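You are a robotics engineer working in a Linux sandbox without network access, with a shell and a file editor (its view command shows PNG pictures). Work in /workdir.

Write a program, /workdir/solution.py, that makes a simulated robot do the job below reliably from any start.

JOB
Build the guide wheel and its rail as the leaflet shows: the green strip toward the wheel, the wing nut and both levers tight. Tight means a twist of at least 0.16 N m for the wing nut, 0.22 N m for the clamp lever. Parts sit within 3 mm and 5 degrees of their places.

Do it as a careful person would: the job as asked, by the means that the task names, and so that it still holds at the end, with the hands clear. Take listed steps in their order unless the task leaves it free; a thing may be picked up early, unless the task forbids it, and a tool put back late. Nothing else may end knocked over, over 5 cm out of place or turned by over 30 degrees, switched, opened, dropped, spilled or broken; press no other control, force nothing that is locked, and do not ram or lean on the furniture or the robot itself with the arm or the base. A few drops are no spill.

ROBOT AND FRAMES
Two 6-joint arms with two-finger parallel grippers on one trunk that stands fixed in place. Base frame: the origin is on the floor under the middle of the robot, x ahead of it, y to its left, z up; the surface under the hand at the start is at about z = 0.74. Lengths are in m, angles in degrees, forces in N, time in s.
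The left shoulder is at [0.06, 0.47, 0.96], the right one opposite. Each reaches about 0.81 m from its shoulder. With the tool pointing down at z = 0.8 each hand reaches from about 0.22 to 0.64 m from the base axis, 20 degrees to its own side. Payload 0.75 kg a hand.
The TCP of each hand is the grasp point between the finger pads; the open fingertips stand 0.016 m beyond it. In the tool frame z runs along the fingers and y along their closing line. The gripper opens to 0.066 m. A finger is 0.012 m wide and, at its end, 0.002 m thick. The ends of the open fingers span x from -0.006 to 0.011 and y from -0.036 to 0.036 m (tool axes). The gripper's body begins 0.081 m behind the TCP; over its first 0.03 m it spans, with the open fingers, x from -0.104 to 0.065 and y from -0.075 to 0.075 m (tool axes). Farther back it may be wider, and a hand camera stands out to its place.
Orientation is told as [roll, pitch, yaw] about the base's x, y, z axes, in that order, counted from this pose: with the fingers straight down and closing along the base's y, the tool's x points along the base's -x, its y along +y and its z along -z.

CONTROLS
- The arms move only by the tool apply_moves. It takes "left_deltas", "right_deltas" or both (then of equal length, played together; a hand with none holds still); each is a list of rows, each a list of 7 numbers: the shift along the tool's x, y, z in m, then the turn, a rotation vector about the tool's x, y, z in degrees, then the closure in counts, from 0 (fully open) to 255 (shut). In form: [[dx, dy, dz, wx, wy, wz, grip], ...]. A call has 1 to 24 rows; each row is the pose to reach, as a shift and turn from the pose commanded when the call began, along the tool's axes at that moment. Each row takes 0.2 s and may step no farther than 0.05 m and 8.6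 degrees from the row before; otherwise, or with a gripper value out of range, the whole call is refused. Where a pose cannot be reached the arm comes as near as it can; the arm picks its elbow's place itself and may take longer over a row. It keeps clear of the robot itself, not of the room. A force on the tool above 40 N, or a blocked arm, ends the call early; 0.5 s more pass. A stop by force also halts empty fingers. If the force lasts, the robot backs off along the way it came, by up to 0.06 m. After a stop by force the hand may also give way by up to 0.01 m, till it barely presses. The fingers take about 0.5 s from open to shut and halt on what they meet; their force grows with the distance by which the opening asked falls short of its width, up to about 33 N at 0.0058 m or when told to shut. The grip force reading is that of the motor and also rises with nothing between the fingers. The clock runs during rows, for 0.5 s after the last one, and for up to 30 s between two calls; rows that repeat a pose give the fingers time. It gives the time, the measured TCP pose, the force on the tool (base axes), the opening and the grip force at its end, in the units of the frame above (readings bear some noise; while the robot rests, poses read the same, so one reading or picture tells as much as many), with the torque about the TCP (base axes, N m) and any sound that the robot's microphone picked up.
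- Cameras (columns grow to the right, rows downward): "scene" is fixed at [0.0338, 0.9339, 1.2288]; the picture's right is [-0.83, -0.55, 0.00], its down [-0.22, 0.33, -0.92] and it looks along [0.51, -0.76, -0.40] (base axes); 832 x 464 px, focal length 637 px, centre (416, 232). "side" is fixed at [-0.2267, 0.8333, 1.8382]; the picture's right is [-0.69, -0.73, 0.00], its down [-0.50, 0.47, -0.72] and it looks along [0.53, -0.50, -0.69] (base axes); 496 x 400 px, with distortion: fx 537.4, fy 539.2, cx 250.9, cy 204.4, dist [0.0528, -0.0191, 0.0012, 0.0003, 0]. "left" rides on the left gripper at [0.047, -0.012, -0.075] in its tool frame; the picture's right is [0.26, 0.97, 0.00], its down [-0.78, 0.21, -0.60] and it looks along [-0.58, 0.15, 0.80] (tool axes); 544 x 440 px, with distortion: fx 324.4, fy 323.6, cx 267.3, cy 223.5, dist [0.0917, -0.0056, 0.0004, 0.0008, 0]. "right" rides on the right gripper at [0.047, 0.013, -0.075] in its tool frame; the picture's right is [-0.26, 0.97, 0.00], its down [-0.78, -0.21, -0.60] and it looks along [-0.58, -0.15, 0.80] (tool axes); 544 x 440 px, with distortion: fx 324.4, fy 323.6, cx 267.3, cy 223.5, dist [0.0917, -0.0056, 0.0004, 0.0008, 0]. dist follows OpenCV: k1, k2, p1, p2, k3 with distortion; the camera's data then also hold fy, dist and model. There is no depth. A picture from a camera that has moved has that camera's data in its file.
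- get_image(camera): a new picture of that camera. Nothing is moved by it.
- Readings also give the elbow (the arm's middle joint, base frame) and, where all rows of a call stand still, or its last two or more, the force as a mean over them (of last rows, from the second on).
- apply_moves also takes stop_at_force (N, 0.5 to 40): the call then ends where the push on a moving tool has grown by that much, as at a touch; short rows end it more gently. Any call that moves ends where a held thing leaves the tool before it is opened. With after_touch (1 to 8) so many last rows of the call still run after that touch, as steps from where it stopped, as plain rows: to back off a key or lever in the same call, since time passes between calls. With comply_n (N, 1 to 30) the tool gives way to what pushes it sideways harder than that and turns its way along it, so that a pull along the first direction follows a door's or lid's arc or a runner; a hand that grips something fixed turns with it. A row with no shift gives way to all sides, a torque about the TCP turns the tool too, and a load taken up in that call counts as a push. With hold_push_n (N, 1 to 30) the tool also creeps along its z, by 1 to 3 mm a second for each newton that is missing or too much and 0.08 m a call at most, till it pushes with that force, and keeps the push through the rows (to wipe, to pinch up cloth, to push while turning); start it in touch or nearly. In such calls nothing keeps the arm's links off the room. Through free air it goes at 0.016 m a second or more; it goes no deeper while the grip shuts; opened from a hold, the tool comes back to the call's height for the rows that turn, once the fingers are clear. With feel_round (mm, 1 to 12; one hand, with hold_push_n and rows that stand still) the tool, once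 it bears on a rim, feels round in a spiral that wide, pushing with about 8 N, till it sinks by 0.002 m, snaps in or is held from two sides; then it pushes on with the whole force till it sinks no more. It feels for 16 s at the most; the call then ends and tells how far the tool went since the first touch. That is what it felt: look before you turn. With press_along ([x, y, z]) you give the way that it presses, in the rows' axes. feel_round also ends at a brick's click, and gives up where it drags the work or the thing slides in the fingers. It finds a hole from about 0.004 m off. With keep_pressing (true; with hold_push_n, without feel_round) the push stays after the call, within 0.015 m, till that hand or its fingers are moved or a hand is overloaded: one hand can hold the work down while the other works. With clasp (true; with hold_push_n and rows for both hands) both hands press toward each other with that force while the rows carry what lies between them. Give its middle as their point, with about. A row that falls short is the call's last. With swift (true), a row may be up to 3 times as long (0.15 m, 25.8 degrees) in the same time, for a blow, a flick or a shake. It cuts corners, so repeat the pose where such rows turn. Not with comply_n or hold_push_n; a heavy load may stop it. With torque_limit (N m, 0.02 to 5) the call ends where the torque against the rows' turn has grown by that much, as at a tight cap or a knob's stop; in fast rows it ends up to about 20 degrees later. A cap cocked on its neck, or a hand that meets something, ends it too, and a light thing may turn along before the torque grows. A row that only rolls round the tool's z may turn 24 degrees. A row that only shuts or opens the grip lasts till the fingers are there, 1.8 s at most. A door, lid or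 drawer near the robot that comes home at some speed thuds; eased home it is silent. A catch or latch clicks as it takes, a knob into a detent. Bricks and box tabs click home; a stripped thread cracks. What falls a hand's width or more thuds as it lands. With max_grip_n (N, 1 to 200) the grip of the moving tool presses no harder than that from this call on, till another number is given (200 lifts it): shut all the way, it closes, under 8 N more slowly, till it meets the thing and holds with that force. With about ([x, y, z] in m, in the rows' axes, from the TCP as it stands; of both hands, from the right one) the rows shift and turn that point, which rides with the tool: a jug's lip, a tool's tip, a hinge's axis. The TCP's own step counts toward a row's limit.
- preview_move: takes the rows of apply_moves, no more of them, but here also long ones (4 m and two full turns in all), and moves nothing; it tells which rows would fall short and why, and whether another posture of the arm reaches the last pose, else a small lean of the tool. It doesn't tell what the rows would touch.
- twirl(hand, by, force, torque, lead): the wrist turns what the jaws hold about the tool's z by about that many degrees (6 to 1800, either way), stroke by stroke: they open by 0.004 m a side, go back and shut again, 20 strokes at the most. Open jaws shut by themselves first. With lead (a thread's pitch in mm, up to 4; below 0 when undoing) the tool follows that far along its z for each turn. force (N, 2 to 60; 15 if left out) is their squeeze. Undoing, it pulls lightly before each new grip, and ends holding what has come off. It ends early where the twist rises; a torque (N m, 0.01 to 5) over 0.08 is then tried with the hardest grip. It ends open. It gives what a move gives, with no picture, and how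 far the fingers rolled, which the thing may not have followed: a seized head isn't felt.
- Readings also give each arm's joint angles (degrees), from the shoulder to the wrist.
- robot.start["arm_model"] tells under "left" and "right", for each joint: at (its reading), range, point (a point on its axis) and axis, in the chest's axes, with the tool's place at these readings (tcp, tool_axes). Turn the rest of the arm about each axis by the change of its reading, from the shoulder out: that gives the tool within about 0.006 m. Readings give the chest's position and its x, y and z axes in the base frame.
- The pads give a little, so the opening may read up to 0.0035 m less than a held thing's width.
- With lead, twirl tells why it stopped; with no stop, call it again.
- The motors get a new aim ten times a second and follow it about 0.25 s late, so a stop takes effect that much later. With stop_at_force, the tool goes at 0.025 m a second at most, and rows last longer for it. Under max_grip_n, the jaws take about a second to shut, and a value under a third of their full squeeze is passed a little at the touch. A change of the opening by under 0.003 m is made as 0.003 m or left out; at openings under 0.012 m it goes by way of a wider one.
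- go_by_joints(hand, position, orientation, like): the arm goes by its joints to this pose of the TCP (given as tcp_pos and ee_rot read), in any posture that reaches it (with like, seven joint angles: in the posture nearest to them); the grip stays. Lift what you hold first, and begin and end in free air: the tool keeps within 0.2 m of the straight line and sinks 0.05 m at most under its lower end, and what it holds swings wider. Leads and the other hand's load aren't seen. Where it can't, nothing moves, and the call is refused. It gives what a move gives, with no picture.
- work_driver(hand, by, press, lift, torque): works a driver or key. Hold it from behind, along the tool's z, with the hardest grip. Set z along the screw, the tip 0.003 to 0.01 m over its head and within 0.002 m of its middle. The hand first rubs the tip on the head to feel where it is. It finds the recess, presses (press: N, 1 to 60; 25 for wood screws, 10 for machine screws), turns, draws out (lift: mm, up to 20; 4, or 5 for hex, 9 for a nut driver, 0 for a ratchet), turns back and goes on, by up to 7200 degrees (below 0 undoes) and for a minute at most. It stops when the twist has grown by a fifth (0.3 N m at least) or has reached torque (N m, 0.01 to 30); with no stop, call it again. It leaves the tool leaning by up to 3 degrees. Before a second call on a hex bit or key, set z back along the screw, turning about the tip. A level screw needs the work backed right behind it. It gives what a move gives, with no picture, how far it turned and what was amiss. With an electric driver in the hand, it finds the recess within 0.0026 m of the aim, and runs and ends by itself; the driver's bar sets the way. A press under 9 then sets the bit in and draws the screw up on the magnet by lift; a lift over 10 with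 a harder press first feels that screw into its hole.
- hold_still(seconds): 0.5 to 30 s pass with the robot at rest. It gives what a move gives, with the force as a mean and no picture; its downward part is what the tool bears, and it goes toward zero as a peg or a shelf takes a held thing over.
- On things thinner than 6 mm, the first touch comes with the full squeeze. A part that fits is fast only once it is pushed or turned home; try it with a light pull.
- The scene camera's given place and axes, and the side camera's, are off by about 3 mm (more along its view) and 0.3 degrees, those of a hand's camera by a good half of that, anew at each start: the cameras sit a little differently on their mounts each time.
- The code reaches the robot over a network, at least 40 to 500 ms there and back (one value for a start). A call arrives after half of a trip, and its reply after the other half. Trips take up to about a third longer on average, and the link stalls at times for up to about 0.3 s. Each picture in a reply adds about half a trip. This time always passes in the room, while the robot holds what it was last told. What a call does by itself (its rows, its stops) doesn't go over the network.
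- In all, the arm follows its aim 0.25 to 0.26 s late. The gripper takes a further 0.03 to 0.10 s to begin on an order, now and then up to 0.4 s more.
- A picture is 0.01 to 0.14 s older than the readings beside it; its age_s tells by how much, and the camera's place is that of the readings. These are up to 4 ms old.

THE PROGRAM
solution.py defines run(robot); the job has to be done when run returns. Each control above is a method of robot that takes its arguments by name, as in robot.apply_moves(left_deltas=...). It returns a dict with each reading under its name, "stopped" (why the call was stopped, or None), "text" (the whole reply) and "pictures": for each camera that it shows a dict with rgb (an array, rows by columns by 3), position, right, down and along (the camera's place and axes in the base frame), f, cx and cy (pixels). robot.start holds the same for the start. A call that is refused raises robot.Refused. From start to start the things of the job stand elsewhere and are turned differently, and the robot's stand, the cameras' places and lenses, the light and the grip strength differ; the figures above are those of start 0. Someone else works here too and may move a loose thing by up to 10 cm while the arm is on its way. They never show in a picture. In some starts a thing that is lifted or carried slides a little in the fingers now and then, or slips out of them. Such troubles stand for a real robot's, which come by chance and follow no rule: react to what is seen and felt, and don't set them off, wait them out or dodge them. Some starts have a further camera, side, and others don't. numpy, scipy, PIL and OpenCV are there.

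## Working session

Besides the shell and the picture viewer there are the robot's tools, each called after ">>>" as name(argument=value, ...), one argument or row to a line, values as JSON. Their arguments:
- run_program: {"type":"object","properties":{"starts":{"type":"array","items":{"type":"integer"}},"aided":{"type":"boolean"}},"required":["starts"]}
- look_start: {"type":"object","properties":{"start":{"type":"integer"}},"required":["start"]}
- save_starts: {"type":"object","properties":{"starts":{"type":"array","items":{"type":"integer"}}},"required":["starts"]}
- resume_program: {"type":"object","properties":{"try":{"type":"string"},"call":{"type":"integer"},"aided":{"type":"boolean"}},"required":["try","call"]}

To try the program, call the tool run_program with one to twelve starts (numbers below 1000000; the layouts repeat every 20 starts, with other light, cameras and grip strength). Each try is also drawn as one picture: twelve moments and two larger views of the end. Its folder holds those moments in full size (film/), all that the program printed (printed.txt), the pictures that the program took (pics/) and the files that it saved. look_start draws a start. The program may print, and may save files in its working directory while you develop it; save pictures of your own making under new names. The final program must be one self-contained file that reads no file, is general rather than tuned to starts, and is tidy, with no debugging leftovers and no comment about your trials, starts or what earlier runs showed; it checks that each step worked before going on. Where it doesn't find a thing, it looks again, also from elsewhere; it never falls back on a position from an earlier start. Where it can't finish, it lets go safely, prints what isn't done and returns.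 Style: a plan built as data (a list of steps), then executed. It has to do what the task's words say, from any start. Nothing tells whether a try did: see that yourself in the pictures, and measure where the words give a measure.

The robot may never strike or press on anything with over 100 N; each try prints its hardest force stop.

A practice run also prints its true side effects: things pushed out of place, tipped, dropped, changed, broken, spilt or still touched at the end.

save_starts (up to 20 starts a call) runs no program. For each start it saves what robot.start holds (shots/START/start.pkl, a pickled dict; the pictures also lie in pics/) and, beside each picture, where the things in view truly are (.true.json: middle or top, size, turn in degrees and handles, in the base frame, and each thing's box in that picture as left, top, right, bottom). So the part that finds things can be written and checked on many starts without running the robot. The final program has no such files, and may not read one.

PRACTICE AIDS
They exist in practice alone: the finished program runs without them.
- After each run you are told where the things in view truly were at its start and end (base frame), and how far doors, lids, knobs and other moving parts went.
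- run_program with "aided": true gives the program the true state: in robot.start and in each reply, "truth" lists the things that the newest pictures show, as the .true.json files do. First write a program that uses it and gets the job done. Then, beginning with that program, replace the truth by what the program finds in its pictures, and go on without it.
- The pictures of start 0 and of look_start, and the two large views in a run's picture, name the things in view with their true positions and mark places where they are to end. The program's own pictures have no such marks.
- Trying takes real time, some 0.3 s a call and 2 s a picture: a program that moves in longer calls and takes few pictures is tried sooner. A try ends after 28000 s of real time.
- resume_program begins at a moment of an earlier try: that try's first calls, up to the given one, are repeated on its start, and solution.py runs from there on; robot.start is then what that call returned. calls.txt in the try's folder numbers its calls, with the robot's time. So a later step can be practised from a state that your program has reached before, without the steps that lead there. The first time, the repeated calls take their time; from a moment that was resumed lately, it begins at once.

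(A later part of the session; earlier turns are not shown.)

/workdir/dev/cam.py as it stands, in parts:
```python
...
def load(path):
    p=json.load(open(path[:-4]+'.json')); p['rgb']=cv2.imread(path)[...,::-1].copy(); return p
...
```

View /workdir/out/a.png

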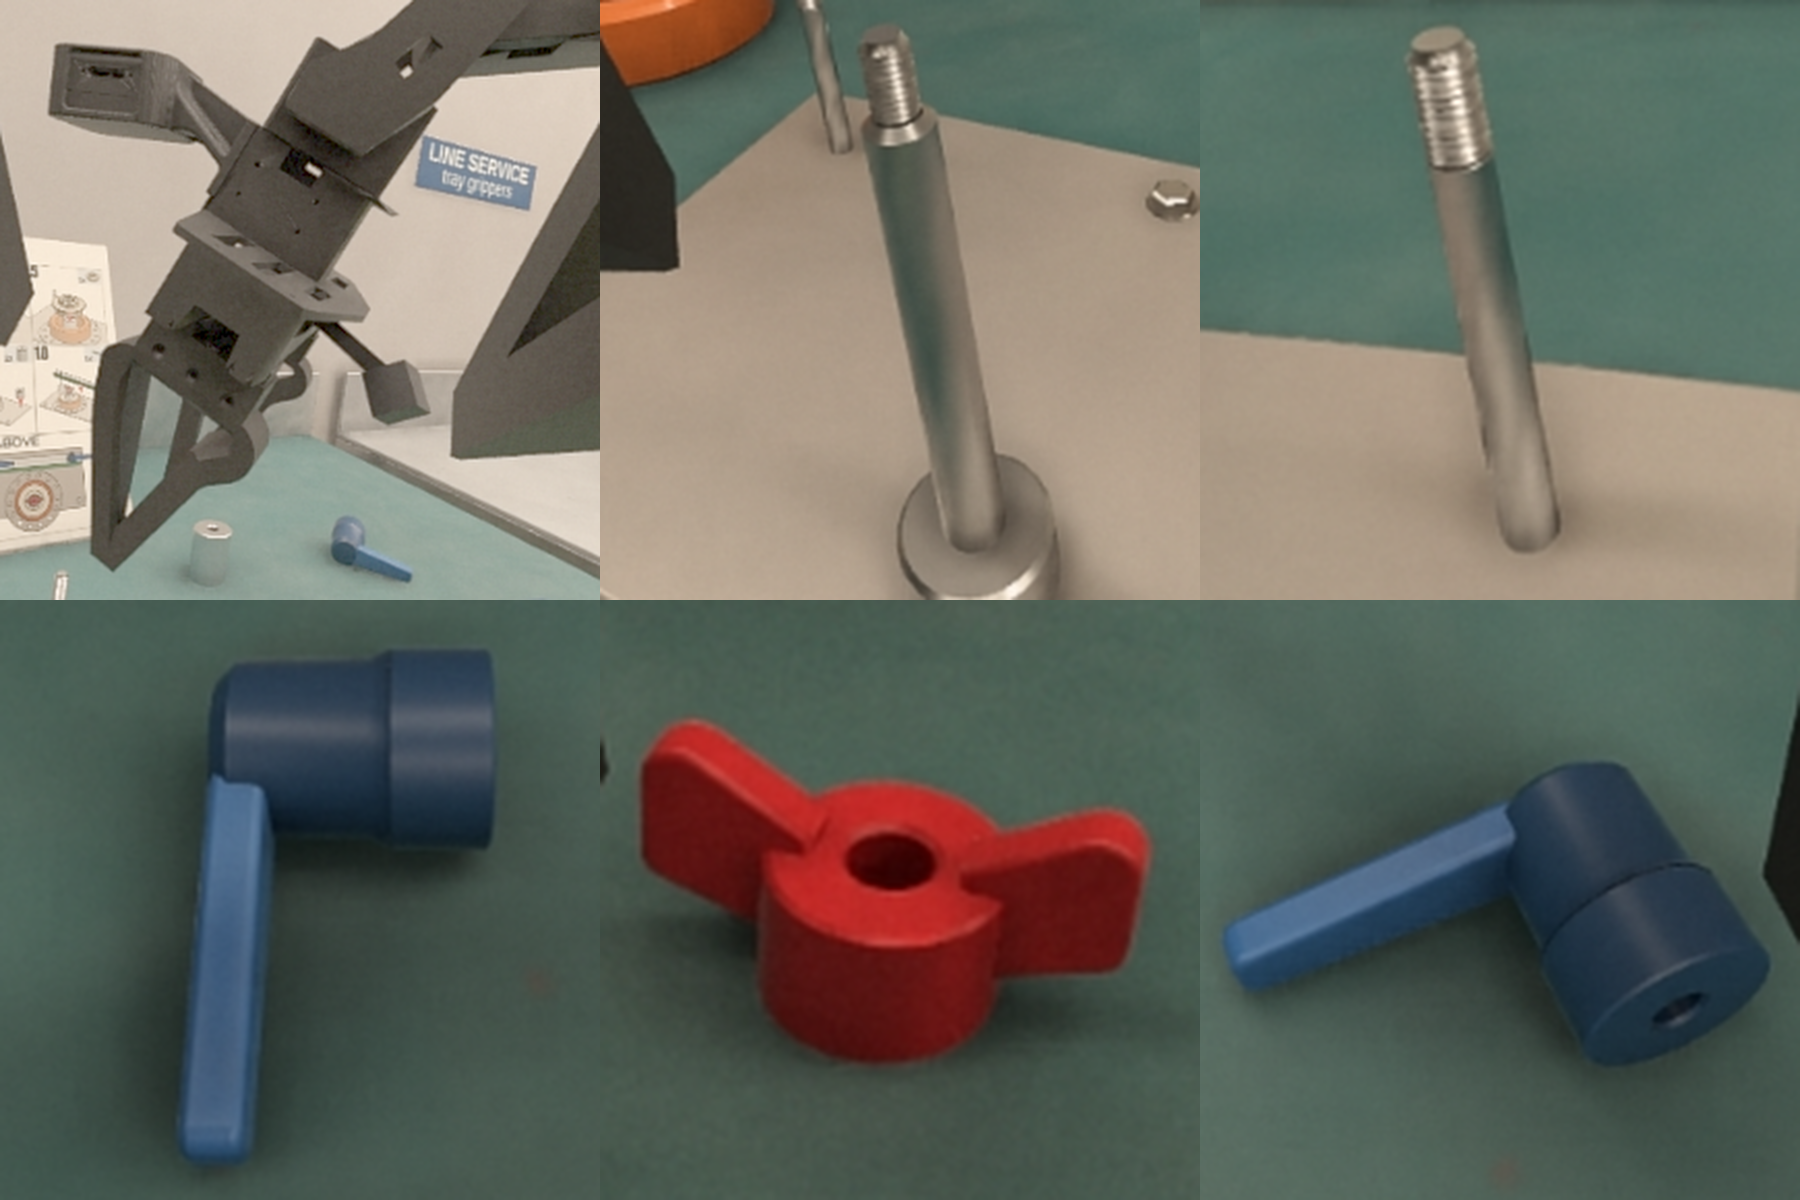

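```bash
cd /workdir; cat > dev/kin.py <<'EOF'
import numpy as np
from scipy.spatial.transform import Rotation as Rot
R0=np.diag([-1.,1,-1])
def Rof(r): return Rot.from_euler('xyz',r,degrees=True).as_matrix()@R0
def rpy(R): return Rot.from_matrix(R@R0).as_euler('xyz',degrees=True)
SH={'left':np.array([.06,.47,.96]),'right':np.array([.06,-.47,.96])}
UP=np.array([0.05955,0,0.3]); FORE=0.3; HAND=0.1997
TOOL=np.array([[0,0,1.],[0,1,0],[-1,0,0]])
def rx(a): c,s=np.cos(a),np.sin(a); return np.array([[1,0,0],[0,c,-s],[0,s,c]])
def ry(a): c,s=np.cos(a),np.sin(a); return np.array([[c,0,s],[0,1,0],[-s,0,c]])
def rz(a): c,s=np.cos(a),np.sin(a); return np.array([[c,-s,0],[s,c,0],[0,0,1]])
def chain(h,a):
    R1=rz(a[0]); R2=R1@ry(a[1]); R3=R2@ry(a[2]); R4=R3@rx(a[3]); R5=R4@ry(a[4]); R6=R5@rx(a[5])
    S=SH[h]; E=S+R2@UP; W=E+FORE*R3[:,0]; P=W+HAND*R6[:,0]
    ax=np.array([R1[:,2],R2[:,1],R3[:,1],R4[:,0],R5[:,1],R6[:,0]]); pt=np.array([S,S,E,W,W,W])
    return P,R6@TOOL,ax,pt
def fk(h,a): return chain(h,a)[:2]
def jac(h,a):
    P,R,ax,pt=chain(h,a); return np.vstack([np.cross(ax,P-pt).T,ax.T])
def read_q(h,r):
    q=np.radians(r[h+'_joint angles']); s=-1 if h=='left' else 1
    return np.array([s*q[0],q[1],q[3]-np.pi/2,s*q[4],q[5],s*q[6]])
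def ik(h,p,R,a):
    a=a.copy()
    for i in range(30):
        P,Q=fk(h,a); e=np.r_[p-P,Rot.from_matrix(R@Q.T).as_rotvec()]
        if np.abs(e).max()<1e-7: break
        J=jac(h,a); a+=np.linalg.solve(J.T@J+1e-8*np.eye(6),J.T@e)
    return a
def fine_q(h,r):
    a0=read_q(h,r); a=a0.copy(); p=np.array(r[h+'_tcp_pos']); R=Rof(r[h+'_ee_rot']); el=np.array(r[h+'_elbow'])
    for i in range(3):
        P,Q,ax,pt=chain(h,a); J=jac(h,a); Je=np.zeros((3,6)); Je[:,:2]=np.cross(ax[:2],pt[2]-pt[:2]).T
        A=np.vstack([J[:3]/1e-4,J[3:]/8e-4,Je/1e-4,np.eye(6)/6e-4])
        b=np.r_[(p-P)/1e-4,Rot.from_matrix(R@Q.T).as_rotvec()/8e-4,(el-pt[2])/1e-4,(a0-a)/6e-4]
        a=a+np.linalg.lstsq(A,b,rcond=None)[0]
    return a
def grav(h,a):
    "torques about the joints of unit weights at: elbow, wrist, tcp-dir, tool x"
    P,R,ax,pt=chain(h,a); g=np.array([0,0,-1.])
    out=np.zeros((6,5))
    up=pt[2]-pt[1]
    for k,(v,n) in enumerate(((up,2),(np.cross(ax[1],up),2),(pt[3]-pt[2],3),(P-pt[3],6),(0.2*R[:,0],6))):
        out[:n,k]=ax[:n]@np.cross(v,g)
    return out
EOF
cat > dev/an1.py <<'EOF'
import pickle,sys
from kin import *
np.set_printoptions(precision=2,suppress=True,linewidth=200)
rows=[]
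for run in sys.argv[1:]:
    log=pickle.load(open(f'/workdir/runs/{run}/log.pkl','rb')); cmd={}
    for name,k,r in log:
        if name=='go_by_joints': h=k['hand']; cmd[h]=(np.array(k['position']),Rof(k['orientation']))
        elif name=='apply_moves':
            h='left' if 'left_deltas' in k else 'right'; d=np.array(k[h+'_deltas'][-1]); p,R=cmd[h]
            cmd[h]=(p+R@d[:3],R@Rot.from_rotvec(np.radians(d[3:6])).as_matrix())
        else: continue
        a=fine_q(h,r); ac=ik(h,*cmd[h],a); tau=jac(h,a).T@np.r_[r[h+'_force'],r[h+'_torque']]
        rows.append((h,a,ac,tau,grav(h,a)))
        print(h[0],np.degrees(a-read_q(h,r)),(fk(h,a)[0]-r[h+'_tcp_pos'])*1e3,'dq',np.degrees(ac-a),'tau',tau)
for j in range(6):
    y=np.array([np.degrees(r[2][j]-r[1][j]) for r in rows]); A=np.array([[r[3][j],*r[4][j],1] for r in rows])
    c=np.linalg.lstsq(A,y,rcond=1e-6)[0]; print(j,c,np.std(y-A@c))
EOF
cd dev; python3 an1.py 003_start0 004_start0
```

```text
l [-0.01  0.03 -0.02 -0.01 -0.02 -0.  ] [ 0.05  0.   -0.01] dq [ 0.23 -1.19  0.1  -0.09 -0.31  0.12] tau [-0.21  0.   -3.28 -0.11 -1.84 -0.01]
r [-0.01 -0.01 -0.03  0.02 -0.04  0.  ] [-0.02 -0.1   0.03] dq [ 0.08 -0.53  0.16 -0.12 -0.75 -0.5 ] tau [-0.15 -1.54 -0.85  0.09  0.08  0.06]
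r [ 0.    0.01 -0.01 -0.    0.03 -0.02] [ 0.14  0.01 -0.07] dq [ 0.07 -0.28 -0.96 -0.37 -0.53  0.57] tau [-0.31  1.4   4.43  0.16  3.48  0.04]
r [ 0.03  0.08 -0.11 -0.01 -0.04  0.01] [-0.    0.04 -0.1 ] dq [ 0.19 -0.69 -0.7  -0.23 -0.58  0.22] tau [-1.47 -0.11  2.67  0.04  2.29  0.08]
r [-0.03 -0.04  0.03  0.01 -0.   -0.01] [ 0.01 -0.03  0.05] dq [ 0.34 -0.51 -1.39 -0.18  0.17  0.24] tau [ 0.25  0.21  3.18 -0.01  2.41 -0.05]
r [-0.02 -0.01  0.    0.02 -0.01  0.03] [-0.14 -0.08  0.1 ] dq [-0.05 -0.62 -0.26 -2.16 -0.63  1.95] tau [-1.33 -2.5  -0.08 -0.01  0.77  0.11]
r [-0.04  0.    0.    0.02 -0.04 -0.  ] [ 0.03 -0.1   0.08] dq [ 0.07 -1.51 -1.8   0.18  0.66 -0.2 ] tau [-0.16  3.22  1.61 -0.17 -0.22 -0.01]
r [ 0.02  0.06 -0.01  0.02 -0.02 -0.  ] [ 0.05 -0.05  0.01] dq [-0.14 -1.22  0.21 -0.12 -0.12  0.  ] tau [ 0.05 -0.41 -3.7   0.07 -2.59 -0.  ]
l [ 0.02 -0.06 -0.01 -0.02 -0.05 -0.05] [-0.14  0.12  0.08] dq [-0.05 -0.21 -1.02  0.02 -0.45  0.25] tau [-0.16  0.54  3.17 -0.07  2.4  -0.01]
l [ 0.04 -0.01 -0.   -0.01 -0.   -0.02] [ 0.08 -0.07 -0.01] dq [-0.12 -0.58 -0.76 -0.04 -0.55 -0.02] tau [ 0.1   0.54  3.76 -0.13  3.1  -0.04]
l [-0.04  0.06 -0.02  0.01 -0.02 -0.01] [ 0.02 -0.07 -0.01] dq [-0.29 -1.    0.02  0.93 -0.92 -0.83] tau [ 1.3  -1.3   1.36  0.05  1.48 -0.05]
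l [ 0.04 -0.02 -0.   -0.02 -0.01 -0.01] [-0.06  0.06  0.02] dq [-0.25 -0.22 -1.75 -0.41  0.67  0.38] tau [-0.12  0.04  3.05 -0.02  2.1   0.03]
l [ 0.03  0.05 -0.04  0.02 -0.01  0.01] [-0.11  0.08  0.02] dq [ 0.19 -0.31 -0.48  1.05 -0.36 -0.48] tau [-1.34 -1.98 -1.83 -0.04 -0.67 -0.08]
l [-0.01 -0.03 -0.01  0.01 -0.02 -0.  ] [-0.07 -0.02  0.03] dq [ 0.05 -0.96  0.1  -0.01 -0.18  0.14] tau [-0.19 -0.03 -2.95 -0.08 -1.63 -0.01]
r [ 0.01  0.04  0.03  0.02 -0.04  0.04] [-0.02 -0.07  0.12] dq [-0.06 -1.74  0.02 -0.02 -0.2  -0.34] tau [ 0.25 -0.48 -4.33  0.25 -2.88  0.06]
r [ 0.03  0.03  0.02  0.01 -0.04 -0.01] [-0.1  -0.04  0.09] dq [ 0.21 -0.09 -1.45 -0.18  0.15  0.3 ] tau [ 0.15  2.39  5.03  0.18  4.01 -0.01]
r [-0.04  0.04 -0.04  0.01 -0.07 -0.  ] [-0.03 -0.17  0.07] dq [-0.15 -2.31 -0.04 -0.11 -0.18 -0.23] tau [ 0.57 -1.29 -5.35  0.26 -4.31  0.03]
r [-0.01 -0.02  0.01 -0.02 -0.04  0.  ] [-0.18  0.04  0.1 ] dq [-0.02 -0.37 -0.59  0.03  0.02  0.05] tau [-0.01 -2.6  -2.07  0.11 -0.67  0.07]
r [-0.01  0.04  0.04 -0.   -0.02  0.02] [-0.02 -0.01  0.1 ] dq [ 0.1  -1.81 -1.14  0.03  0.3   0.17] tau [-0.21  3.18  1.91 -0.1   0.17  0.  ]
r [ 0.08 -0.02 -0.    0.01 -0.01  0.02] [-0.12  0.01  0.04] dq [-0.14 -0.15 -0.8  -0.12  0.08  0.15] tau [ 0.34 -2.85 -2.46 -0.06 -0.87 -0.09]
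r [ 0.01 -0.02 -0.05  0.01  0.    0.02] [ 0.07 -0.02 -0.11] dq [-0.47 -2.29 -0.1   0.13  0.17 -0.5 ] tau [ 0.61 -0.5  -4.84  0.1  -3.65  0.02]
r [-0.01  0.07 -0.01 -0.02 -0.04  0.01] [-0.18  0.04  0.1 ] dq [-0.32 -0.63 -0.73  0.11  0.16 -0.32] tau [ 0.06  1.63  4.57 -0.07  3.24 -0.01]
r [-0.01 -0.03 -0.03 -0.02 -0.01  0.03] [-0.04  0.15 -0.05] dq [ 0.13 -2.49  0.21  0.13  0.16  0.01] tau [-0.12  0.02 -3.94  0.03 -3.39  0.01]
r [-0.04  0.02 -0.05  0.01  0.01 -0.  ] [ 0.07 -0.08 -0.12] dq [-0.12 -1.78 -0.24 -0.11  0.13  0.02] tau [-0.38  0.22 -3.16 -0.08 -2.17 -0.  ]
r [ 0.02 -0.01 -0.03  0.02 -0.01  0.04] [ 0.04  0.07 -0.07] dq [ 0.19 -1.57 -0.77 -0.02  0.39  0.22] tau [ 0.1   2.23  2.01 -0.01  0.3   0.01]
r [0.05 0.03 0.   0.04 0.02 0.02] [ 0.06 -0.05 -0.08] dq [-0.2  -0.85 -0.72  0.16 -0.08 -0.36] tau [-0.52  0.54  0.84 -0.06  0.56  0.04]
r [-0.    0.03  0.03  0.02  0.01  0.05] [ 0.06 -0.03 -0.  ] dq [ 0.28 -0.51 -0.57 -0.12  0.01  0.32] tau [-0.12  1.16  3.46 -0.06  1.97 -0.03]
r [-0.06  0.    0.02  0.02 -0.03 -0.  ] [-0.09 -0.08  0.1 ] dq [-0.15 -0.16 -1.54 -0.07  0.42 -0.4 ] tau [ 0.23  1.51  4.58 -0.05  3.49 -0.06]
r [-0.06 -0.02  0.01 -0.04 -0.06  0.  ] [-0.1  -0.03  0.18] dq [ 0.15 -1.12 -0.42  0.14 -0.2   0.29] tau [-0.25  2.36  3.03 -0.23  1.14 -0.07]
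r [-0.01  0.05 -0.01  0.03  0.03 -0.  ] [ 0.2   0.02 -0.1 ] dq [-0.54 -1.85 -0.64  0.07  0.22 -0.4 ] tau [ 0.24  1.47  0.3   0.08 -0.69 -0.01]
r [ 0.04  0.06 -0.06  0.04  0.    0.  ] [ 0.04 -0.04 -0.1 ] dq [ 0.16 -0.54 -0.82  0.06 -0.35 -0.3 ] tau [ 0.04  1.87  4.71 -0.06  3.81 -0.02]
r [-0.06  0.02 -0.03  0.01 -0.02 -0.02] [ 0.07 -0.1  -0.01] dq [-0.17 -0.63 -0.65 -0.03 -0.49 -0.13] tau [ 0.07  1.15  4.26 -0.1   3.56 -0.04]
r [ 0.01  0.03  0.02  0.01 -0.    0.01] [0.03 0.01 0.03] dq [-0.6  -2.    0.11  2.33 -0.36 -2.91] tau [ 0.28  0.15 -3.9   0.01 -2.34 -0.07]
r [-0.01  0.03  0.01  0.04  0.03  0.02] [ 0.03  0.03 -0.03] dq [-0.2  -0.11 -1.13  0.06  0.36  0.08] tau [ 0.14  1.25  4.08  0.13  2.86 -0.01]
r [ 0.02  0.04  0.03  0.05 -0.01  0.03] [ 0.13 -0.07  0.06] dq [ 0.17 -0.47 -0.78  0.06 -0.41 -0.01] tau [0.38 0.93 3.52 0.17 2.68 0.03]
l [-0.01 -0.03 -0.02 -0.   -0.01 -0.02] [-0.06  0.1   0.06] dq [ 0.02 -0.23 -0.74  0.47 -0.84 -0.22] tau [ 0.98 -0.6   2.3  -0.26  1.57 -0.07]
r [-0.01  0.03 -0.01  0.   -0.02  0.02] [-0.01 -0.05  0.02] dq [-0.08 -1.08  0.09 -0.1   0.18  0.39] tau [ 0.07 -0.39 -3.18 -0.13 -2.09 -0.04]
l [-0.01  0.03  0.02 -0.   -0.06 -0.01] [-0.06  0.04  0.16] dq [-0.37  0.2  -1.01 -0.1   0.11 -0.67] tau [ 0.26  0.71  3.01  0.23  1.29 -0.02]
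l [ 0.02 -0.02  0.02  0.01 -0.04 -0.01] [-0.1   0.09  0.19] dq [ 0.04  0.17 -0.16  0.09 -0.47 -0.05] tau [-0.25 -1.19 -0.91 -0.02  0.2   0.03]
l [-0.01  0.04 -0.05 -0.01 -0.02 -0.01] [ 0.01 -0.06 -0.12] dq [ 0.16 -0.58  0.19  0.72 -0.94 -0.87] tau [-0.21 -0.26 -2.1   0.09 -0.73  0.1 ]
l [-0.   -0.02 -0.04  0.02 -0.04 -0.  ] [-0.1  -0.1   0.12] dq [ 0.45 -0.03 -0.87 -0.02  0.5   0.31] tau [ 0.21  0.36  2.71 -0.04  1.18 -0.08]
l [ 0.01  0.01 -0.02  0.03 -0.05  0.01] [-0.08 -0.09  0.15] dq [ 0.4  -0.57 -0.66 -0.13  0.59  0.28] tau [-0.13  0.43  3.26  0.04  1.65  0.02]
l [-0.    0.03  0.03 -0.01  0.03 -0.01] [ 0.07  0.07 -0.05] dq [-0.03 -1.86  0.71 -0.79 -0.74  0.84] tau [ 0.03  0.71 -2.85 -0.11 -0.93  0.07]
l [ 0.05 -0.07  0.04  0.01  0.    0.01] [0.02 0.08 0.06] dq [ 0.13 -0.11 -0.7  -0.21  0.25 -0.13] tau [-0.16  0.82  3.64  0.03  1.79  0.06]
l [-0.   -0.05  0.03 -0.03 -0.06  0.  ] [-0.25  0.08  0.25] dq [ 0.13 -0.3  -1.15  0.03  0.43  0.29] tau [ 0.01  1.36  4.27  0.06  2.74 -0.  ]
l [-0.04 -0.03 -0.01 -0.01 -0.01 -0.02] [-0.07 -0.09  0.09] dq [-0.28 -1.79 -0.11  0.   -0.31 -0.28] tau [ 0.4   1.67 -2.64  0.01 -1.23 -0.05]
l [ 0.03  0.03  0.04 -0.01 -0.04 -0.03] [-0.11 -0.02  0.16] dq [ 0.11 -0.68 -0.62 -0.11 -0.02 -0.03] tau [0.16 2.71 5.38 0.13 3.98 0.01]
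l [-0.   -0.   -0.03 -0.   -0.01 -0.02] [ 0.08 -0.16 -0.14] dq [ 0.1  -2.26  0.29  0.17 -0.57 -0.29] tau [ 0.06  1.7  -2.75 -0.09 -1.48 -0.1 ]
l [ 0.03  0.07 -0.01 -0.01 -0.01 -0.03] [-0.01 -0.08 -0.01] dq [ 0.1  -0.03 -1.3  -0.02  0.29 -0.03] tau [-0.07  1.58  4.45  0.02  3.04 -0.  ]
0 [-0.16  0.    0.    0.    0.    0.   -0.01] 0.21506582249291212
1 [-0.03 -2.07 -1.8   2.44  1.21  0.81 -0.69] 0.7130901062980892
2 [-0.13 -0.    0.   -3.84 -0.37  0.68  0.71] 0.34716143134405997
3 [  0.61   0.     0.     0.   -27.49   0.4   -0.01] 0.43391403002920725
4 [ 0.03 -0.    0.    0.   -3.52 -0.37  0.01] 0.37530971793089724
5 [  2.73  -0.     0.     0.    -0.   -42.86   0.01] 0.5327558122253592
```

```bash
cd /workdir; cat > dev/lib1.py <<'EOF'
import numpy as np, pickle
from kin import *
np.set_printoptions(precision=2,suppress=True,linewidth=200)
def lean_R(h,p,lean,spin=0,az=None):
    d=np.array(p)-SH[h]
    az=np.arctan2(d[1],d[0]) if az is None else np.radians(az)
    return rz(az)@ry(-np.radians(lean))@rz(np.radians(spin))@R0
def reach(h,p,R): return np.linalg.norm(np.array(p)-HAND*R[:,2]-SH[h])
L1=np.linalg.norm(UP); OFF=np.arctan2(UP[0],UP[2])
def aik(h,p,R):
    w=np.array(p)-HAND*R[:,2]-SH[h]; a1=np.arctan2(w[1],w[0]); r=np.hypot(w[0],w[1]); d=np.hypot(r,w[2])
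    if d>L1+FORE-2e-4: return None
    el=np.arctan2(w[2],r)+np.arccos((L1**2+d*d-FORE**2)/(2*L1*d))
    a2=np.pi/2-el-OFF
    a3=np.arctan2(L1*np.sin(el)-w[2],r-L1*np.cos(el))-a2
    M=(rz(a1)@ry(a2+a3)).T@R@TOOL.T
    a5=np.arccos(np.clip(M[0,0],-1,1)); a4=np.arctan2(M[1,0],-M[2,0]); a6=np.arctan2(M[0,1],M[0,2])
    return np.array([a1,a2,a3,a4,a5,a6])
class Rig:
    def __init__(s,robot):
        s.r=robot; s.last=robot.start; s.grip={'left':0,'right':0}; s.log=[]; s.cmd={}
    def call(s,name,**k):
        r=getattr(s.r,name)(**k)
        if 'left_tcp_pos' in r: s.last=r
        s.log.append((name,k,{a:(b if a!='pictures' else {c:{x:y for x,y in p.items() if x!='rgb'} for c,p in b.items()}) for a,b in r.items()},{h:c.copy() for h,c in s.cmd.items()},s.last if name=='get_image' and not s.last['pictures'] else None))
        return r
    def dump(s): pickle.dump(s.log,open('log.pkl','wb'))
    def q(s,h): return fine_q(h,s.last)
    def joints(s,h,a):
        p,R=fk(h,a); s.cmd[h]=a.copy()
        return s.call('go_by_joints',hand=h,position=list(map(float,p)),orientation=list(map(float,rpy(R))))
    def rows(s,h,path,**k):
        p0,Ra=fk(h,s.cmd[h]); rows=[]
        for a in path:
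            p,R=fk(h,a); rows.append([*map(float,Ra.T@(p-p0)),*map(float,np.degrees(Rot.from_matrix(Ra.T@R).as_rotvec())),s.grip[h]])
        s.cmd[h]=np.array(path[-1]).copy()
        return s.call('apply_moves',**{h+'_deltas':rows},**k)
    def jline(s,h,a,step=0.03,ang=7,hold=0):
        a0=s.cmd[h].copy(); n=int(np.ceil(max(np.linalg.norm(fk(h,a)[0]-fk(h,a0)[0])*1.15/step,np.degrees(np.abs(a-a0)[[0,3,5]].sum()+abs((a-a0)[[1,2,4]].sum()))/ang,1)))
        path=[a0+(a-a0)*i/n for i in range(1,n+1)]+[a]*hold
        for i in range(0,len(path),24): r=s.rows(h,path[i:i+24])
        return r
EOF
cat > solution.py <<'EOF'
import sys; sys.path.insert(0,'/workdir/dev')
from lib1 import *
def run(robot):
    g=Rig(robot)
    h='right'
    for p,l in (([0.52,-0.08,0.96],25),([0.45,-0.35,0.9],10)):
        a=aik(h,p,lean_R(h,p,l)); g.joints(h,a); print('at',np.degrees(a))
        sg=np.radians([1,-1,1,1,-1,1.])*np.array([.5,1,1,.6,.6,.6])
        for x in [0,.5,1,1.5,2,2.5,3,2.5,2,1.5,1,.5,0,-.5,-1,-1.1,-1.2,-1.3,-1.4,'h','h','h',-1.5,-2,-3,-1,1,1.1,1.2,1.3,1.4,'h','h',.5,'h','h']:
            if x=='h': g.call('hold_still',seconds=5)
            else: g.rows(h,[a+sg*x])
            print(x,g.last['clock'],'q',np.degrees(g.q(h)-a),'c-q',np.degrees(g.cmd[h]-g.q(h)),g.last[h+'_force'],g.last[h+'_torque'])
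    g.dump()
EOF
```

```text
(no output)
```

>>> run_program(
  starts=[0],
)

```text
start 0: the program ran to its end; ended at 149 s after 74 calls; force stops 0; side effects: none; picture: runs/005_start0/film.png
truly, at the start (base frame, m): bronze bush middle [0.598, -0.293, 0.747], turned 45.0 degrees; wheel disc middle [0.427, 0.284, 0.765], turned -8.0 degrees; wheel tyre middle [0.697, 0.314, 0.758], turned 126.0 degrees; wheel hub middle [0.612, 0.506, 0.759], turned -145.0 degrees; ball bearing middle [0.457, -0.197, 0.748], turned 131.0 degrees; black spacer middle [0.392, 0.447, 0.746], turned 92.0 degrees; guide rail middle [0.414, -0.01, 0.748], turned -72.0 degrees; post sleeve middle [0.727, -0.249, 0.761], turned 106.0 degrees; post sleeve middle [0.608, -0.159, 0.761], turned -164.0 degrees; wing nut middle [0.474, 0.481, 0.752], turned 76.0 degrees; clamp lever middle [0.533, -0.444, 0.752], turned 165.0 degrees; clamp lever middle [0.693, -0.415, 0.752], turned -139.0 degrees
truly, at the end (base frame, m): bronze bush middle [0.598, -0.293, 0.747], turned 45.0 degrees; wheel disc middle [0.427, 0.284, 0.765], turned -8.0 degrees; wheel tyre middle [0.697, 0.314, 0.758], turned 126.0 degrees; wheel hub middle [0.612, 0.506, 0.759], turned -145.0 degrees; ball bearing middle [0.457, -0.197, 0.748], turned 131.0 degrees; black spacer middle [0.392, 0.447, 0.746], turned 92.0 degrees; guide rail middle [0.414, -0.01, 0.748], turned -72.0 degrees; post sleeve middle [0.727, -0.249, 0.761], turned 106.0 degrees; post sleeve middle [0.608, -0.159, 0.761], turned -164.0 degrees; wing nut middle [0.474, 0.481, 0.752], turned 76.0 degrees; clamp lever middle [0.533, -0.444, 0.752], turned 165.0 degrees; clamp lever middle [0.693, -0.415, 0.752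], turned -139.0 degrees
0.27] [-9.6, -2.2, -0.7] [0.14, -0.23, -0.06]
-1.3 95.7 q [-0.53  1.53 -0.56 -0.38  0.89 -0.99] c-q [-0.12 -0.23 -0.74 -0.4  -0.11  0.21] [-6.3, -0.8, 1.9] [0.09, 0.09, -0.02]
-1.4 96.8 q [-0.53  1.55 -0.59 -0.38  0.91 -0.99] c-q [-0.17 -0.15 -0.81 -0.46 -0.07  0.15] [-5.9, -1.3, 0.6] [0.07, 0.05, -0.05]
h 102.7 q [-0.59  1.58 -0.66 -0.39  0.88 -1.01] c-q [-0.11 -0.18 -0.74 -0.45 -0.04  0.17] [-4.1, -0.8, 0.9] [0.04, 0.05, -0.05]
h 108.5 q [-0.59  1.6  -0.7  -0.46  0.89 -1.  ] c-q [-0.11 -0.2  -0.7  -0.38 -0.05  0.16] [-3.2, -0.7, 0.5] [0.07, 0.03, -0.05]
h 114.3 q [-0.61  1.63 -0.71 -0.46  0.87 -1.  ] c-q [-0.09 -0.23 -0.69 -0.38 -0.03  0.16] [-2.3, -0.7, 1.2] [0.04, 0.0, 0.02]
-1.5 115.4 q [-0.64  1.7  -0.78 -0.46  0.88 -0.98] c-q [-0.11 -0.2  -0.72 -0.44  0.02  0.08] [-4.2, 0.0, 0.9] [0.03, 0.05, -0.01]
-2 116.5 q [-0.98  2.12 -1.   -0.59  1.01 -1.1 ] c-q [-0.02 -0.12 -1.   -0.61  0.19 -0.1 ] [-9.0, -1.2, -0.9] [0.17, -0.24, -0.09]
-3 117.5 q [-1.46  3.09 -1.96 -1.57  1.62 -1.59] c-q [-0.04 -0.09 -1.04 -0.23  0.18 -0.21] [-9.7, -2.8, -0.3] [0.16, -0.2, -0.09]
-1 118.7 q [-0.91  2.54 -0.9  -0.51  0.71 -1.09] c-q [ 0.41 -1.54 -0.1  -0.09 -0.11  0.49] [11.6, 2.8, -2.5] [-0.15, 0.22, 0.05]
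1 119.8 q [ 0.38  0.61  0.77  0.2  -0.29  0.42] c-q [ 0.12 -1.61  0.23  0.4  -0.31  0.18] [10.9, 3.8, -1.7] [-0.17, 0.21, 0.05]
1.1 120.8 q [ 0.54  0.4   0.99  0.21 -0.37  0.64] c-q [ 0.01 -1.5   0.11  0.45 -0.29  0.02] [12.0, 2.8, -2.6] [-0.19, 0.23, 0.06]
1.2 121.9 q [ 0.55  0.4   1.    0.21 -0.37  0.64] c-q [ 0.05 -1.6   0.2   0.51 -0.35  0.08] [12.0, 3.2, -1.6] [-0.14, 0.2, 0.06]
1.3 123.0 q [ 0.66  0.09  1.4   0.79 -0.74  0.68] c-q [-0.01 -1.39 -0.1  -0.01 -0.04  0.1 ] [12.0, 3.2, -2.8] [-0.18, 0.24, 0.05]
1.4 124.0 q [ 0.69  0.09  1.44  0.8  -0.8   0.68] c-q [ 0.01 -1.49 -0.04  0.04 -0.04  0.16] [7.1, 2.0, -2.9] [-0.06, -0.02, 0.03]
h 129.9 q [ 0.78 -0.01  1.46  0.81 -0.83  0.68] c-q [-0.08 -1.39 -0.06  0.03 -0.01  0.16] [5.8, 1.6, -3.1] [-0.04, 0.01, 0.02]
h 135.7 q [ 0.81 -0.13  1.51  0.81 -0.82  0.69] c-q [-0.11 -1.27 -0.11  0.03 -0.02  0.15] [4.5, 2.3, -3.3] [-0.05, -0.06, 0.0]
0.5 136.8 q [ 0.39 -0.15  1.5   0.79 -0.73  0.33] c-q [-0.14 -0.35 -1.   -0.49  0.43 -0.03] [-8.1, -1.7, -1.6] [0.16, -0.12, -0.06]
h 142.7 q [ 0.22 -0.1   1.32  0.81 -0.69  0.2 ] c-q [ 0.03 -0.4  -0.82 -0.51  0.39  0.1 ] [-4.0, -0.5, -0.9] [0.11, -0.08, -0.05]
h 148.5 q [ 0.18 -0.09  1.28  0.81 -0.7   0.18] c-q [ 0.07 -0.41 -0.78 -0.51  0.4   0.12] [-1.9, -0.9, 0.0] [0.08, -0.04, -0.04]
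```

```bash
cd /workdir; cat runs/005_start0/printed.txt
```

```text
at [ 40.29  34.85 -28.89   0.    59.04  -0.  ]
0 2.9 q [-0.04  0.41  0.39  0.1   0.08 -0.  ] c-q [ 0.04 -0.41 -0.39 -0.1  -0.08  0.  ] [-5.2, -3.5, 1.6] [0.19, 0.0, -0.03]
0.5 4.0 q [0.07 0.47 0.34 0.18 0.1  0.12] c-q [ 0.18 -0.97  0.16  0.12 -0.4   0.18] [1.7, 2.6, 2.9] [-0.19, 0.02, 0.03]
1 5.0 q [ 0.33  0.35  1.24  0.22 -0.59  0.32] c-q [ 0.17 -1.35 -0.24  0.38 -0.01  0.28] [10.7, 7.5, 2.5] [-0.26, 0.13, 0.03]
1.5 6.1 q [ 0.42  0.35  1.9   0.89 -0.95  0.42] c-q [ 0.33 -1.85 -0.4   0.01  0.05  0.48] [14.4, 11.4, 0.9] [-0.24, 0.13, 0.04]
2 7.2 q [ 0.79  0.01  2.37  1.2  -1.12  0.8 ] c-q [ 0.21 -2.01 -0.37 -0.   -0.08  0.4 ] [16.4, 14.0, 0.6] [-0.3, 0.13, 0.04]
2.5 8.2 q [ 1.08 -0.41  2.67  1.56 -1.16  1.12] c-q [ 0.17 -2.09 -0.17 -0.06 -0.34  0.38] [15.5, 13.9, 0.2] [-0.22, 0.07, 0.02]
3 9.5 q [ 1.24 -1.    3.36  1.86 -1.95  1.23] c-q [ 0.26 -2.   -0.36 -0.06  0.15  0.57] [14.9, 13.2, 1.1] [-0.29, 0.06, 0.04]
2.5 10.6 q [ 1.23 -1.05  3.49  1.72 -1.87  1.23] c-q [ 0.02 -1.45 -0.99 -0.22  0.37  0.27] [5.0, 4.5, -1.5] [0.12, 0.06, -0.07]
2 11.7 q [ 1.15 -1.06  3.47  1.67 -1.86  1.11] c-q [-0.15 -0.94 -1.47 -0.47  0.66  0.09] [-3.6, -2.2, -2.3] [0.15, -0.02, -0.02]
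1.5 12.7 q [ 0.86 -1.05  2.76  1.25 -1.18  0.91] c-q [-0.11 -0.45 -1.26 -0.35  0.28 -0.01] [-10.8, -7.9, -3.6] [0.24, -0.05, -0.02]
1 13.8 q [ 0.6  -0.4   1.53  0.9  -0.29  0.8 ] c-q [-0.1  -0.6  -0.53 -0.3  -0.31 -0.2 ] [-14.6, -10.6, -2.7] [0.27, -0.14, -0.05]
0.5 14.9 q [ 0.43 -0.23  1.38  0.31 -0.27  0.69] c-q [-0.18 -0.27 -0.88 -0.01 -0.03 -0.39] [-12.6, -10.6, -2.5] [0.26, -0.07, -0.02]
0 15.9 q [-0.01  0.22  1.03  0.23 -0.05  0.21] c-q [ 0.01 -0.22 -1.03 -0.23  0.05 -0.21] [-9.4, -8.9, 0.2] [-0.15, 0.11, -0.03]
-0.5 17.0 q [ 0.03  0.87  0.35 -0.24  0.32  0.21] c-q [-0.28 -0.37 -0.85 -0.06 -0.02 -0.51] [-14.3, -10.6, -4.3] [0.25, -0.13, -0.01]
-1 18.1 q [-0.3   1.14  0.17 -0.28  0.52 -0.6 ] c-q [-0.2  -0.14 -1.17 -0.32  0.08 -0.  ] [-12.3, -9.2, -1.3] [0.2, -0.07, 0.0]
-1.1 19.2 q [-0.4   1.43 -0.15 -0.32  0.64 -0.79] c-q [-0.15 -0.33 -0.95 -0.34  0.02  0.13] [-11.3, -9.7, -1.5] [0.13, -0.06, -0.02]
-1.2 20.2 q [-0.42  1.5  -0.21 -0.29  0.65 -0.86] c-q [-0.18 -0.3  -0.99 -0.43  0.07  0.14] [-9.1, -7.1, -0.2] [-0.05, 0.16, -0.01]
-1.3 21.3 q [-0.47  2.02 -0.9  -0.62  1.16 -0.89] c-q [-0.18 -0.72 -0.4  -0.16 -0.38  0.11] [-13.5, -10.5, -1.5] [0.27, -0.16, 0.0]
-1.4 22.4 q [-0.5   2.03 -0.94 -0.71  1.19 -0.88] c-q [-0.2  -0.63 -0.46 -0.13 -0.35  0.04] [-10.7, -7.6, -1.1] [0.11, 0.02, -0.05]
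h 28.3 q [-0.58  2.08 -1.01 -0.72  1.16 -0.97] c-q [-0.12 -0.68 -0.39 -0.12 -0.32  0.13] [-8.4, -7.0, -0.5] [0.1, 0.01, -0.02]
h 34.1 q [-0.63  2.17 -1.12 -0.68  1.18 -0.96] c-q [-0.07 -0.77 -0.28 -0.16 -0.34  0.12] [-6.3, -5.4, -0.3] [0.11, 0.03, -0.01]
h 40.0 q [-0.63  2.21 -1.14 -0.69  1.14 -0.96] c-q [-0.07 -0.81 -0.26 -0.15 -0.3   0.12] [-3.9, -2.5, 0.5] [0.0, 0.04, -0.04]
-1.5 41.1 q [-0.63  2.29 -1.25 -0.72  1.19 -0.99] c-q [-0.12 -0.79 -0.25 -0.18 -0.29  0.09] [-2.7, -1.8, 1.3] [-0.1, 0.13, -0.05]
-2 42.1 q [-0.87  2.75 -1.67 -0.94  1.48 -1.29] c-q [-0.13 -0.75 -0.33 -0.26 -0.28  0.09] [-13.3, -11.9, -3.1] [0.24, -0.12, -0.01]
-3 43.2 q [-1.28  3.61 -2.45 -1.71  1.74 -1.65] c-q [-0.22 -0.61 -0.55 -0.09  0.06 -0.15] [-15.9, -11.5, -2.6] [0.28, -0.15, 0.0]
-1 44.3 q [-0.58  3.51 -1.64 -0.74  1.34 -1.01] c-q [ 0.08 -2.51  0.64  0.14 -0.74  0.41] [17.0, 15.4, 0.7] [-0.27, 0.09, 0.01]
1 45.4 q [ 0.51  1.33  0.64  0.17 -0.16  0.52] c-q [-0.01 -2.33  0.36  0.43 -0.44  0.08] [16.6, 13.8, 1.3] [-0.21, 0.04, 0.05]
1.1 46.5 q [ 0.56  1.27  0.76  0.19 -0.17  0.69] c-q [-0.01 -2.37  0.34  0.47 -0.49 -0.03] [16.9, 13.8, 0.2] [-0.18, 0.1, 0.01]
1.2 47.5 q [ 0.54  0.88  1.19  0.81 -0.38  0.7 ] c-q [ 0.06 -2.08  0.01 -0.09 -0.34  0.02] [17.5, 14.4, 0.5] [-0.22, 0.11, 0.02]
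1.3 48.6 q [ 0.55  0.76  1.33  0.82 -0.36  0.71] c-q [ 0.1  -2.06 -0.03 -0.04 -0.42  0.07] [16.5, 14.9, 0.7] [-0.24, 0.16, 0.03]
1.4 49.6 q [ 0.53  0.51  1.58  0.84 -0.45  0.7 ] c-q [ 0.17 -1.91 -0.18  0.   -0.39  0.14] [16.0, 14.1, 1.3] [-0.22, 0.2, 0.02]
h 55.5 q [ 0.55  0.37  1.65  0.82 -0.47  0.7 ] c-q [ 0.15 -1.77 -0.25  0.02 -0.37  0.14] [8.3, 7.9, -1.1] [-0.12, 0.06, 0.02]
h 61.6 q [ 0.6   0.27  1.68  0.78 -0.47  0.73] c-q [ 0.1  -1.67 -0.28  0.06 -0.37  0.11] [8.0, 7.0, -0.6] [-0.09, 0.02, 0.04]
0.5 62.7 q [ 0.42  0.25  1.63  0.37 -0.54  0.61] c-q [-0.17 -0.75 -1.13 -0.07  0.24 -0.31] [1.4, 2.3, 1.0] [-0.08, 0.29, 0.0]
h 68.5 q [ 0.38  0.25  1.64  0.32 -0.64  0.61] c-q [-0.13 -0.75 -1.14 -0.02  0.34 -0.31] [0.2, 0.5, -0.7] [-0.03, 0.18, -0.02]
h 74.4 q [ 0.36  0.25  1.62  0.31 -0.64  0.61] c-q [-0.11 -0.75 -1.12 -0.01  0.34 -0.31] [0.0, 1.0, -0.6] [-0.01, 0.14, -0.05]
at [17.1  10.32 19.2  -0.   50.48  0.  ]
0 77.5 q [ 0.16  1.6  -0.14  0.    0.33 -0.08] c-q [-0.16 -1.6   0.14 -0.   -0.33  0.08] [11.4, 3.6, -1.9] [0.01, 0.28, -0.06]
0.5 78.5 q [ 0.18  1.05  0.41  0.01 -0.01  0.52] c-q [ 0.07 -1.55  0.09  0.29 -0.29 -0.22] [12.4, 3.7, -0.8] [-0.05, 0.3, 0.03]
1 79.6 q [ 0.26  0.75  0.86  0.48 -0.36  0.62] c-q [ 0.24 -1.75  0.14  0.12 -0.24 -0.02] [12.1, 4.0, -1.0] [-0.15, 0.24, 0.09]
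1.5 80.7 q [ 0.36  0.21  1.29  1.01 -0.51  0.6 ] c-q [ 0.39 -1.71  0.21 -0.11 -0.39  0.3 ] [12.1, 4.2, -2.1] [-0.17, 0.24, 0.07]
2 81.8 q [ 0.79 -0.42  1.86  1.02 -0.86  0.9 ] c-q [ 0.21 -1.58  0.14  0.18 -0.34  0.3 ] [11.8, 3.5, -1.5] [-0.1, 0.25, 0.02]
2.5 82.8 q [ 0.91 -0.96  2.44  1.44 -1.19  1.21] c-q [ 0.34 -1.54  0.06  0.06 -0.31  0.29] [11.5, 3.2, -1.2] [-0.17, 0.2, 0.06]
3 83.9 q [ 1.04 -1.38  2.68  1.91 -1.22  1.32] c-q [ 0.46 -1.62  0.32 -0.11 -0.58  0.48] [12.4, 2.9, -1.0] [-0.16, 0.22, 0.07]
2.5 85.0 q [ 1.05 -1.4   2.75  2.   -1.41  1.  ] c-q [ 0.2  -1.1  -0.25 -0.5  -0.09  0.5 ] [7.2, 2.9, -1.2] [-0.02, 0.21, 0.04]
2 86.1 q [ 1.01 -1.43  2.76  1.29 -1.29  1.12] c-q [-0.01 -0.57 -0.76 -0.09  0.09  0.08] [-4.2, -1.3, -3.2] [0.15, -0.25, -0.08]
1.5 87.2 q [ 0.7  -1.44  2.6   1.32 -1.21  0.9 ] c-q [ 0.05 -0.06 -1.1  -0.42  0.31 -0.  ] [-9.3, -2.7, -1.8] [0.18, -0.24, -0.09]
1 88.2 q [ 0.29 -0.89  1.98  1.24 -0.79  0.13] c-q [ 0.21 -0.11 -0.98 -0.64  0.19  0.47] [-9.6, -2.4, -0.9] [0.18, -0.23, -0.09]
0.5 89.3 q [ 0.32 -0.43  1.58  0.32 -0.65  0.5 ] c-q [-0.07 -0.07 -1.08 -0.02  0.35 -0.2 ] [-9.4, -1.7, -1.2] [0.15, -0.25, -0.04]
0 90.4 q [ 0.06  0.11  1.17  0.23 -0.47 -0.09] c-q [-0.06 -0.11 -1.17 -0.23  0.47  0.09] [-9.1, -3.1, -1.2] [0.17, -0.16, -0.1]
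-0.5 91.4 q [-0.13  0.58  0.65 -0.01 -0.1  -0.17] c-q [-0.12 -0.08 -1.15 -0.29  0.4  -0.13] [-9.2, -2.9, -0.6] [0.18, -0.25, -0.08]
-1 92.5 q [-0.47  1.16  0.02 -0.19  0.41 -0.88] c-q [-0.03 -0.16 -1.02 -0.41  0.19  0.28] [-9.3, -2.7, -1.2] [0.14, -0.26, -0.04]
-1.1 93.6 q [-0.47  1.16 -0.01 -0.19  0.41 -0.88] c-q [-0.08 -0.06 -1.09 -0.47  0.25  0.22] [-9.8, -2.3, -0.2] [0.19, -0.21, -0.05]
-1.2 94.7 q [-0.53  1.5  -0.51 -0.37  0.88 -0.99] c-q [-0.07 -0.3  -0.69 -0.35 -0.16  0.27] [-9.6, -2.2, -0.7] [0.14, -0.23, -0.06]
-1.3 95.7 q [-0.53  1.53 -0.56 -0.38  0.89 -0.99] c-q [-0.12 -0.23 -0.74 -0.4  -0.11  0.21] [-6.3, -0.8, 1.9] [0.09, 0.09, -0.02]
-1.4 96.8 q [-0.53  1.55 -0.59 -0.38  0.91 -0.99] c-q [-0.17 -0.15 -0.81 -0.46 -0.07  0.15] [-5.9, -1.3, 0.6] [0.07, 0.05, -0.05]
h 102.7 q [-0.59  1.58 -0.66 -0.39  0.88 -1.01] c-q [-0.11 -0.18 -0.74 -0.45 -0.04  0.17] [-4.1, -0.8, 0.9] [0.04, 0.05, -0.05]
h 108.5 q [-0.59  1.6  -0.7  -0.46  0.89 -1.  ] c-q [-0.11 -0.2  -0.7  -0.38 -0.05  0.16] [-3.2, -0.7, 0.5] [0.07, 0.03, -0.05]
h 114.3 q [-0.61  1.63 -0.71 -0.46  0.87 -1.  ] c-q [-0.09 -0.23 -0.69 -0.38 -0.03  0.16] [-2.3, -0.7, 1.2] [0.04, 0.0, 0.02]
-1.5 115.4 q [-0.64  1.7  -0.78 -0.46  0.88 -0.98] c-q [-0.11 -0.2  -0.72 -0.44  0.02  0.08] [-4.2, 0.0, 0.9] [0.03, 0.05, -0.01]
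-2 116.5 q [-0.98  2.12 -1.   -0.59  1.01 -1.1 ] c-q [-0.02 -0.12 -1.   -0.61  0.19 -0.1 ] [-9.0, -1.2, -0.9] [0.17, -0.24, -0.09]
-3 117.5 q [-1.46  3.09 -1.96 -1.57  1.62 -1.59] c-q [-0.04 -0.09 -1.04 -0.23  0.18 -0.21] [-9.7, -2.8, -0.3] [0.16, -0.2, -0.09]
-1 118.7 q [-0.91  2.54 -0.9  -0.51  0.71 -1.09] c-q [ 0.41 -1.54 -0.1  -0.09 -0.11  0.49] [11.6, 2.8, -2.5] [-0.15, 0.22, 0.05]
1 119.8 q [ 0.38  0.61  0.77  0.2  -0.29  0.42] c-q [ 0.12 -1.61  0.23  0.4  -0.31  0.18] [10.9, 3.8, -1.7] [-0.17, 0.21, 0.05]
1.1 120.8 q [ 0.54  0.4   0.99  0.21 -0.37  0.64] c-q [ 0.01 -1.5   0.11  0.45 -0.29  0.02] [12.0, 2.8, -2.6] [-0.19, 0.23, 0.06]
1.2 121.9 q [ 0.55  0.4   1.    0.21 -0.37  0.64] c-q [ 0.05 -1.6   0.2   0.51 -0.35  0.08] [12.0, 3.2, -1.6] [-0.14, 0.2, 0.06]
1.3 123.0 q [ 0.66  0.09  1.4   0.79 -0.74  0.68] c-q [-0.01 -1.39 -0.1  -0.01 -0.04  0.1 ] [12.0, 3.2, -2.8] [-0.18, 0.24, 0.05]
1.4 124.0 q [ 0.69  0.09  1.44  0.8  -0.8   0.68] c-q [ 0.01 -1.49 -0.04  0.04 -0.04  0.16] [7.1, 2.0, -2.9] [-0.06, -0.02, 0.03]
h 129.9 q [ 0.78 -0.01  1.46  0.81 -0.83  0.68] c-q [-0.08 -1.39 -0.06  0.03 -0.01  0.16] [5.8, 1.6, -3.1] [-0.04, 0.01, 0.02]
h 135.7 q [ 0.81 -0.13  1.51  0.81 -0.82  0.69] c-q [-0.11 -1.27 -0.11  0.03 -0.02  0.15] [4.5, 2.3, -3.3] [-0.05, -0.06, 0.0]
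0.5 136.8 q [ 0.39 -0.15  1.5   0.79 -0.73  0.33] c-q [-0.14 -0.35 -1.   -0.49  0.43 -0.03] [-8.1, -1.7, -1.6] [0.16, -0.12, -0.06]
h 142.7 q [ 0.22 -0.1   1.32  0.81 -0.69  0.2 ] c-q [ 0.03 -0.4  -0.82 -0.51  0.39  0.1 ] [-4.0, -0.5, -0.9] [0.11, -0.08, -0.05]
h 148.5 q [ 0.18 -0.09  1.28  0.81 -0.7   0.18] c-q [ 0.07 -0.41 -0.78 -0.51  0.4   0.12] [-1.9, -0.9, 0.0] [0.08, -0.04, -0.04]
```

```bash
cd /workdir; cat > solution.py <<'EOF'
import sys; sys.path.insert(0,'/workdir/dev')
from lib1 import *
def run(robot):
    g=Rig(robot)
    h='right'
    p=np.array([0.5,-0.2,0.95]); R=lean_R(h,p,20); a=aik(h,p,R); g.joints(h,a)
    def st(d,n=1,rows=1):
        for i in range(n):
            g.call('apply_moves',right_deltas=[[*[x*min(1,(k+1)/1) for x in d],0] for k in range(rows)])
            P,Q=fk(h,g.q(h))
            print(d,'pos',R.T@(P-p)*1e3,'rot',np.degrees(Rot.from_matrix(R.T@Q).as_rotvec()),g.last[h+'_force'],g.last[h+'_torque'])
    st([0,0.005,0,0,0,0]); st([0,0.0003,0,0,0,0],14); st([0,0.001,0,0,0,0],6);st([0,0.002,0,0,0,0],6); st([0,0.001,0,0,0,0],6,4)
    st([0,0,0,0,0,2]); st([0,0,0,0,0,0.1],12)
    for i in range(5): st([0,0.02,0,0,0,0]);st([0,-0.02,0,0,0,0])
    g.dump()
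EOF
```

```text
(no output)
```

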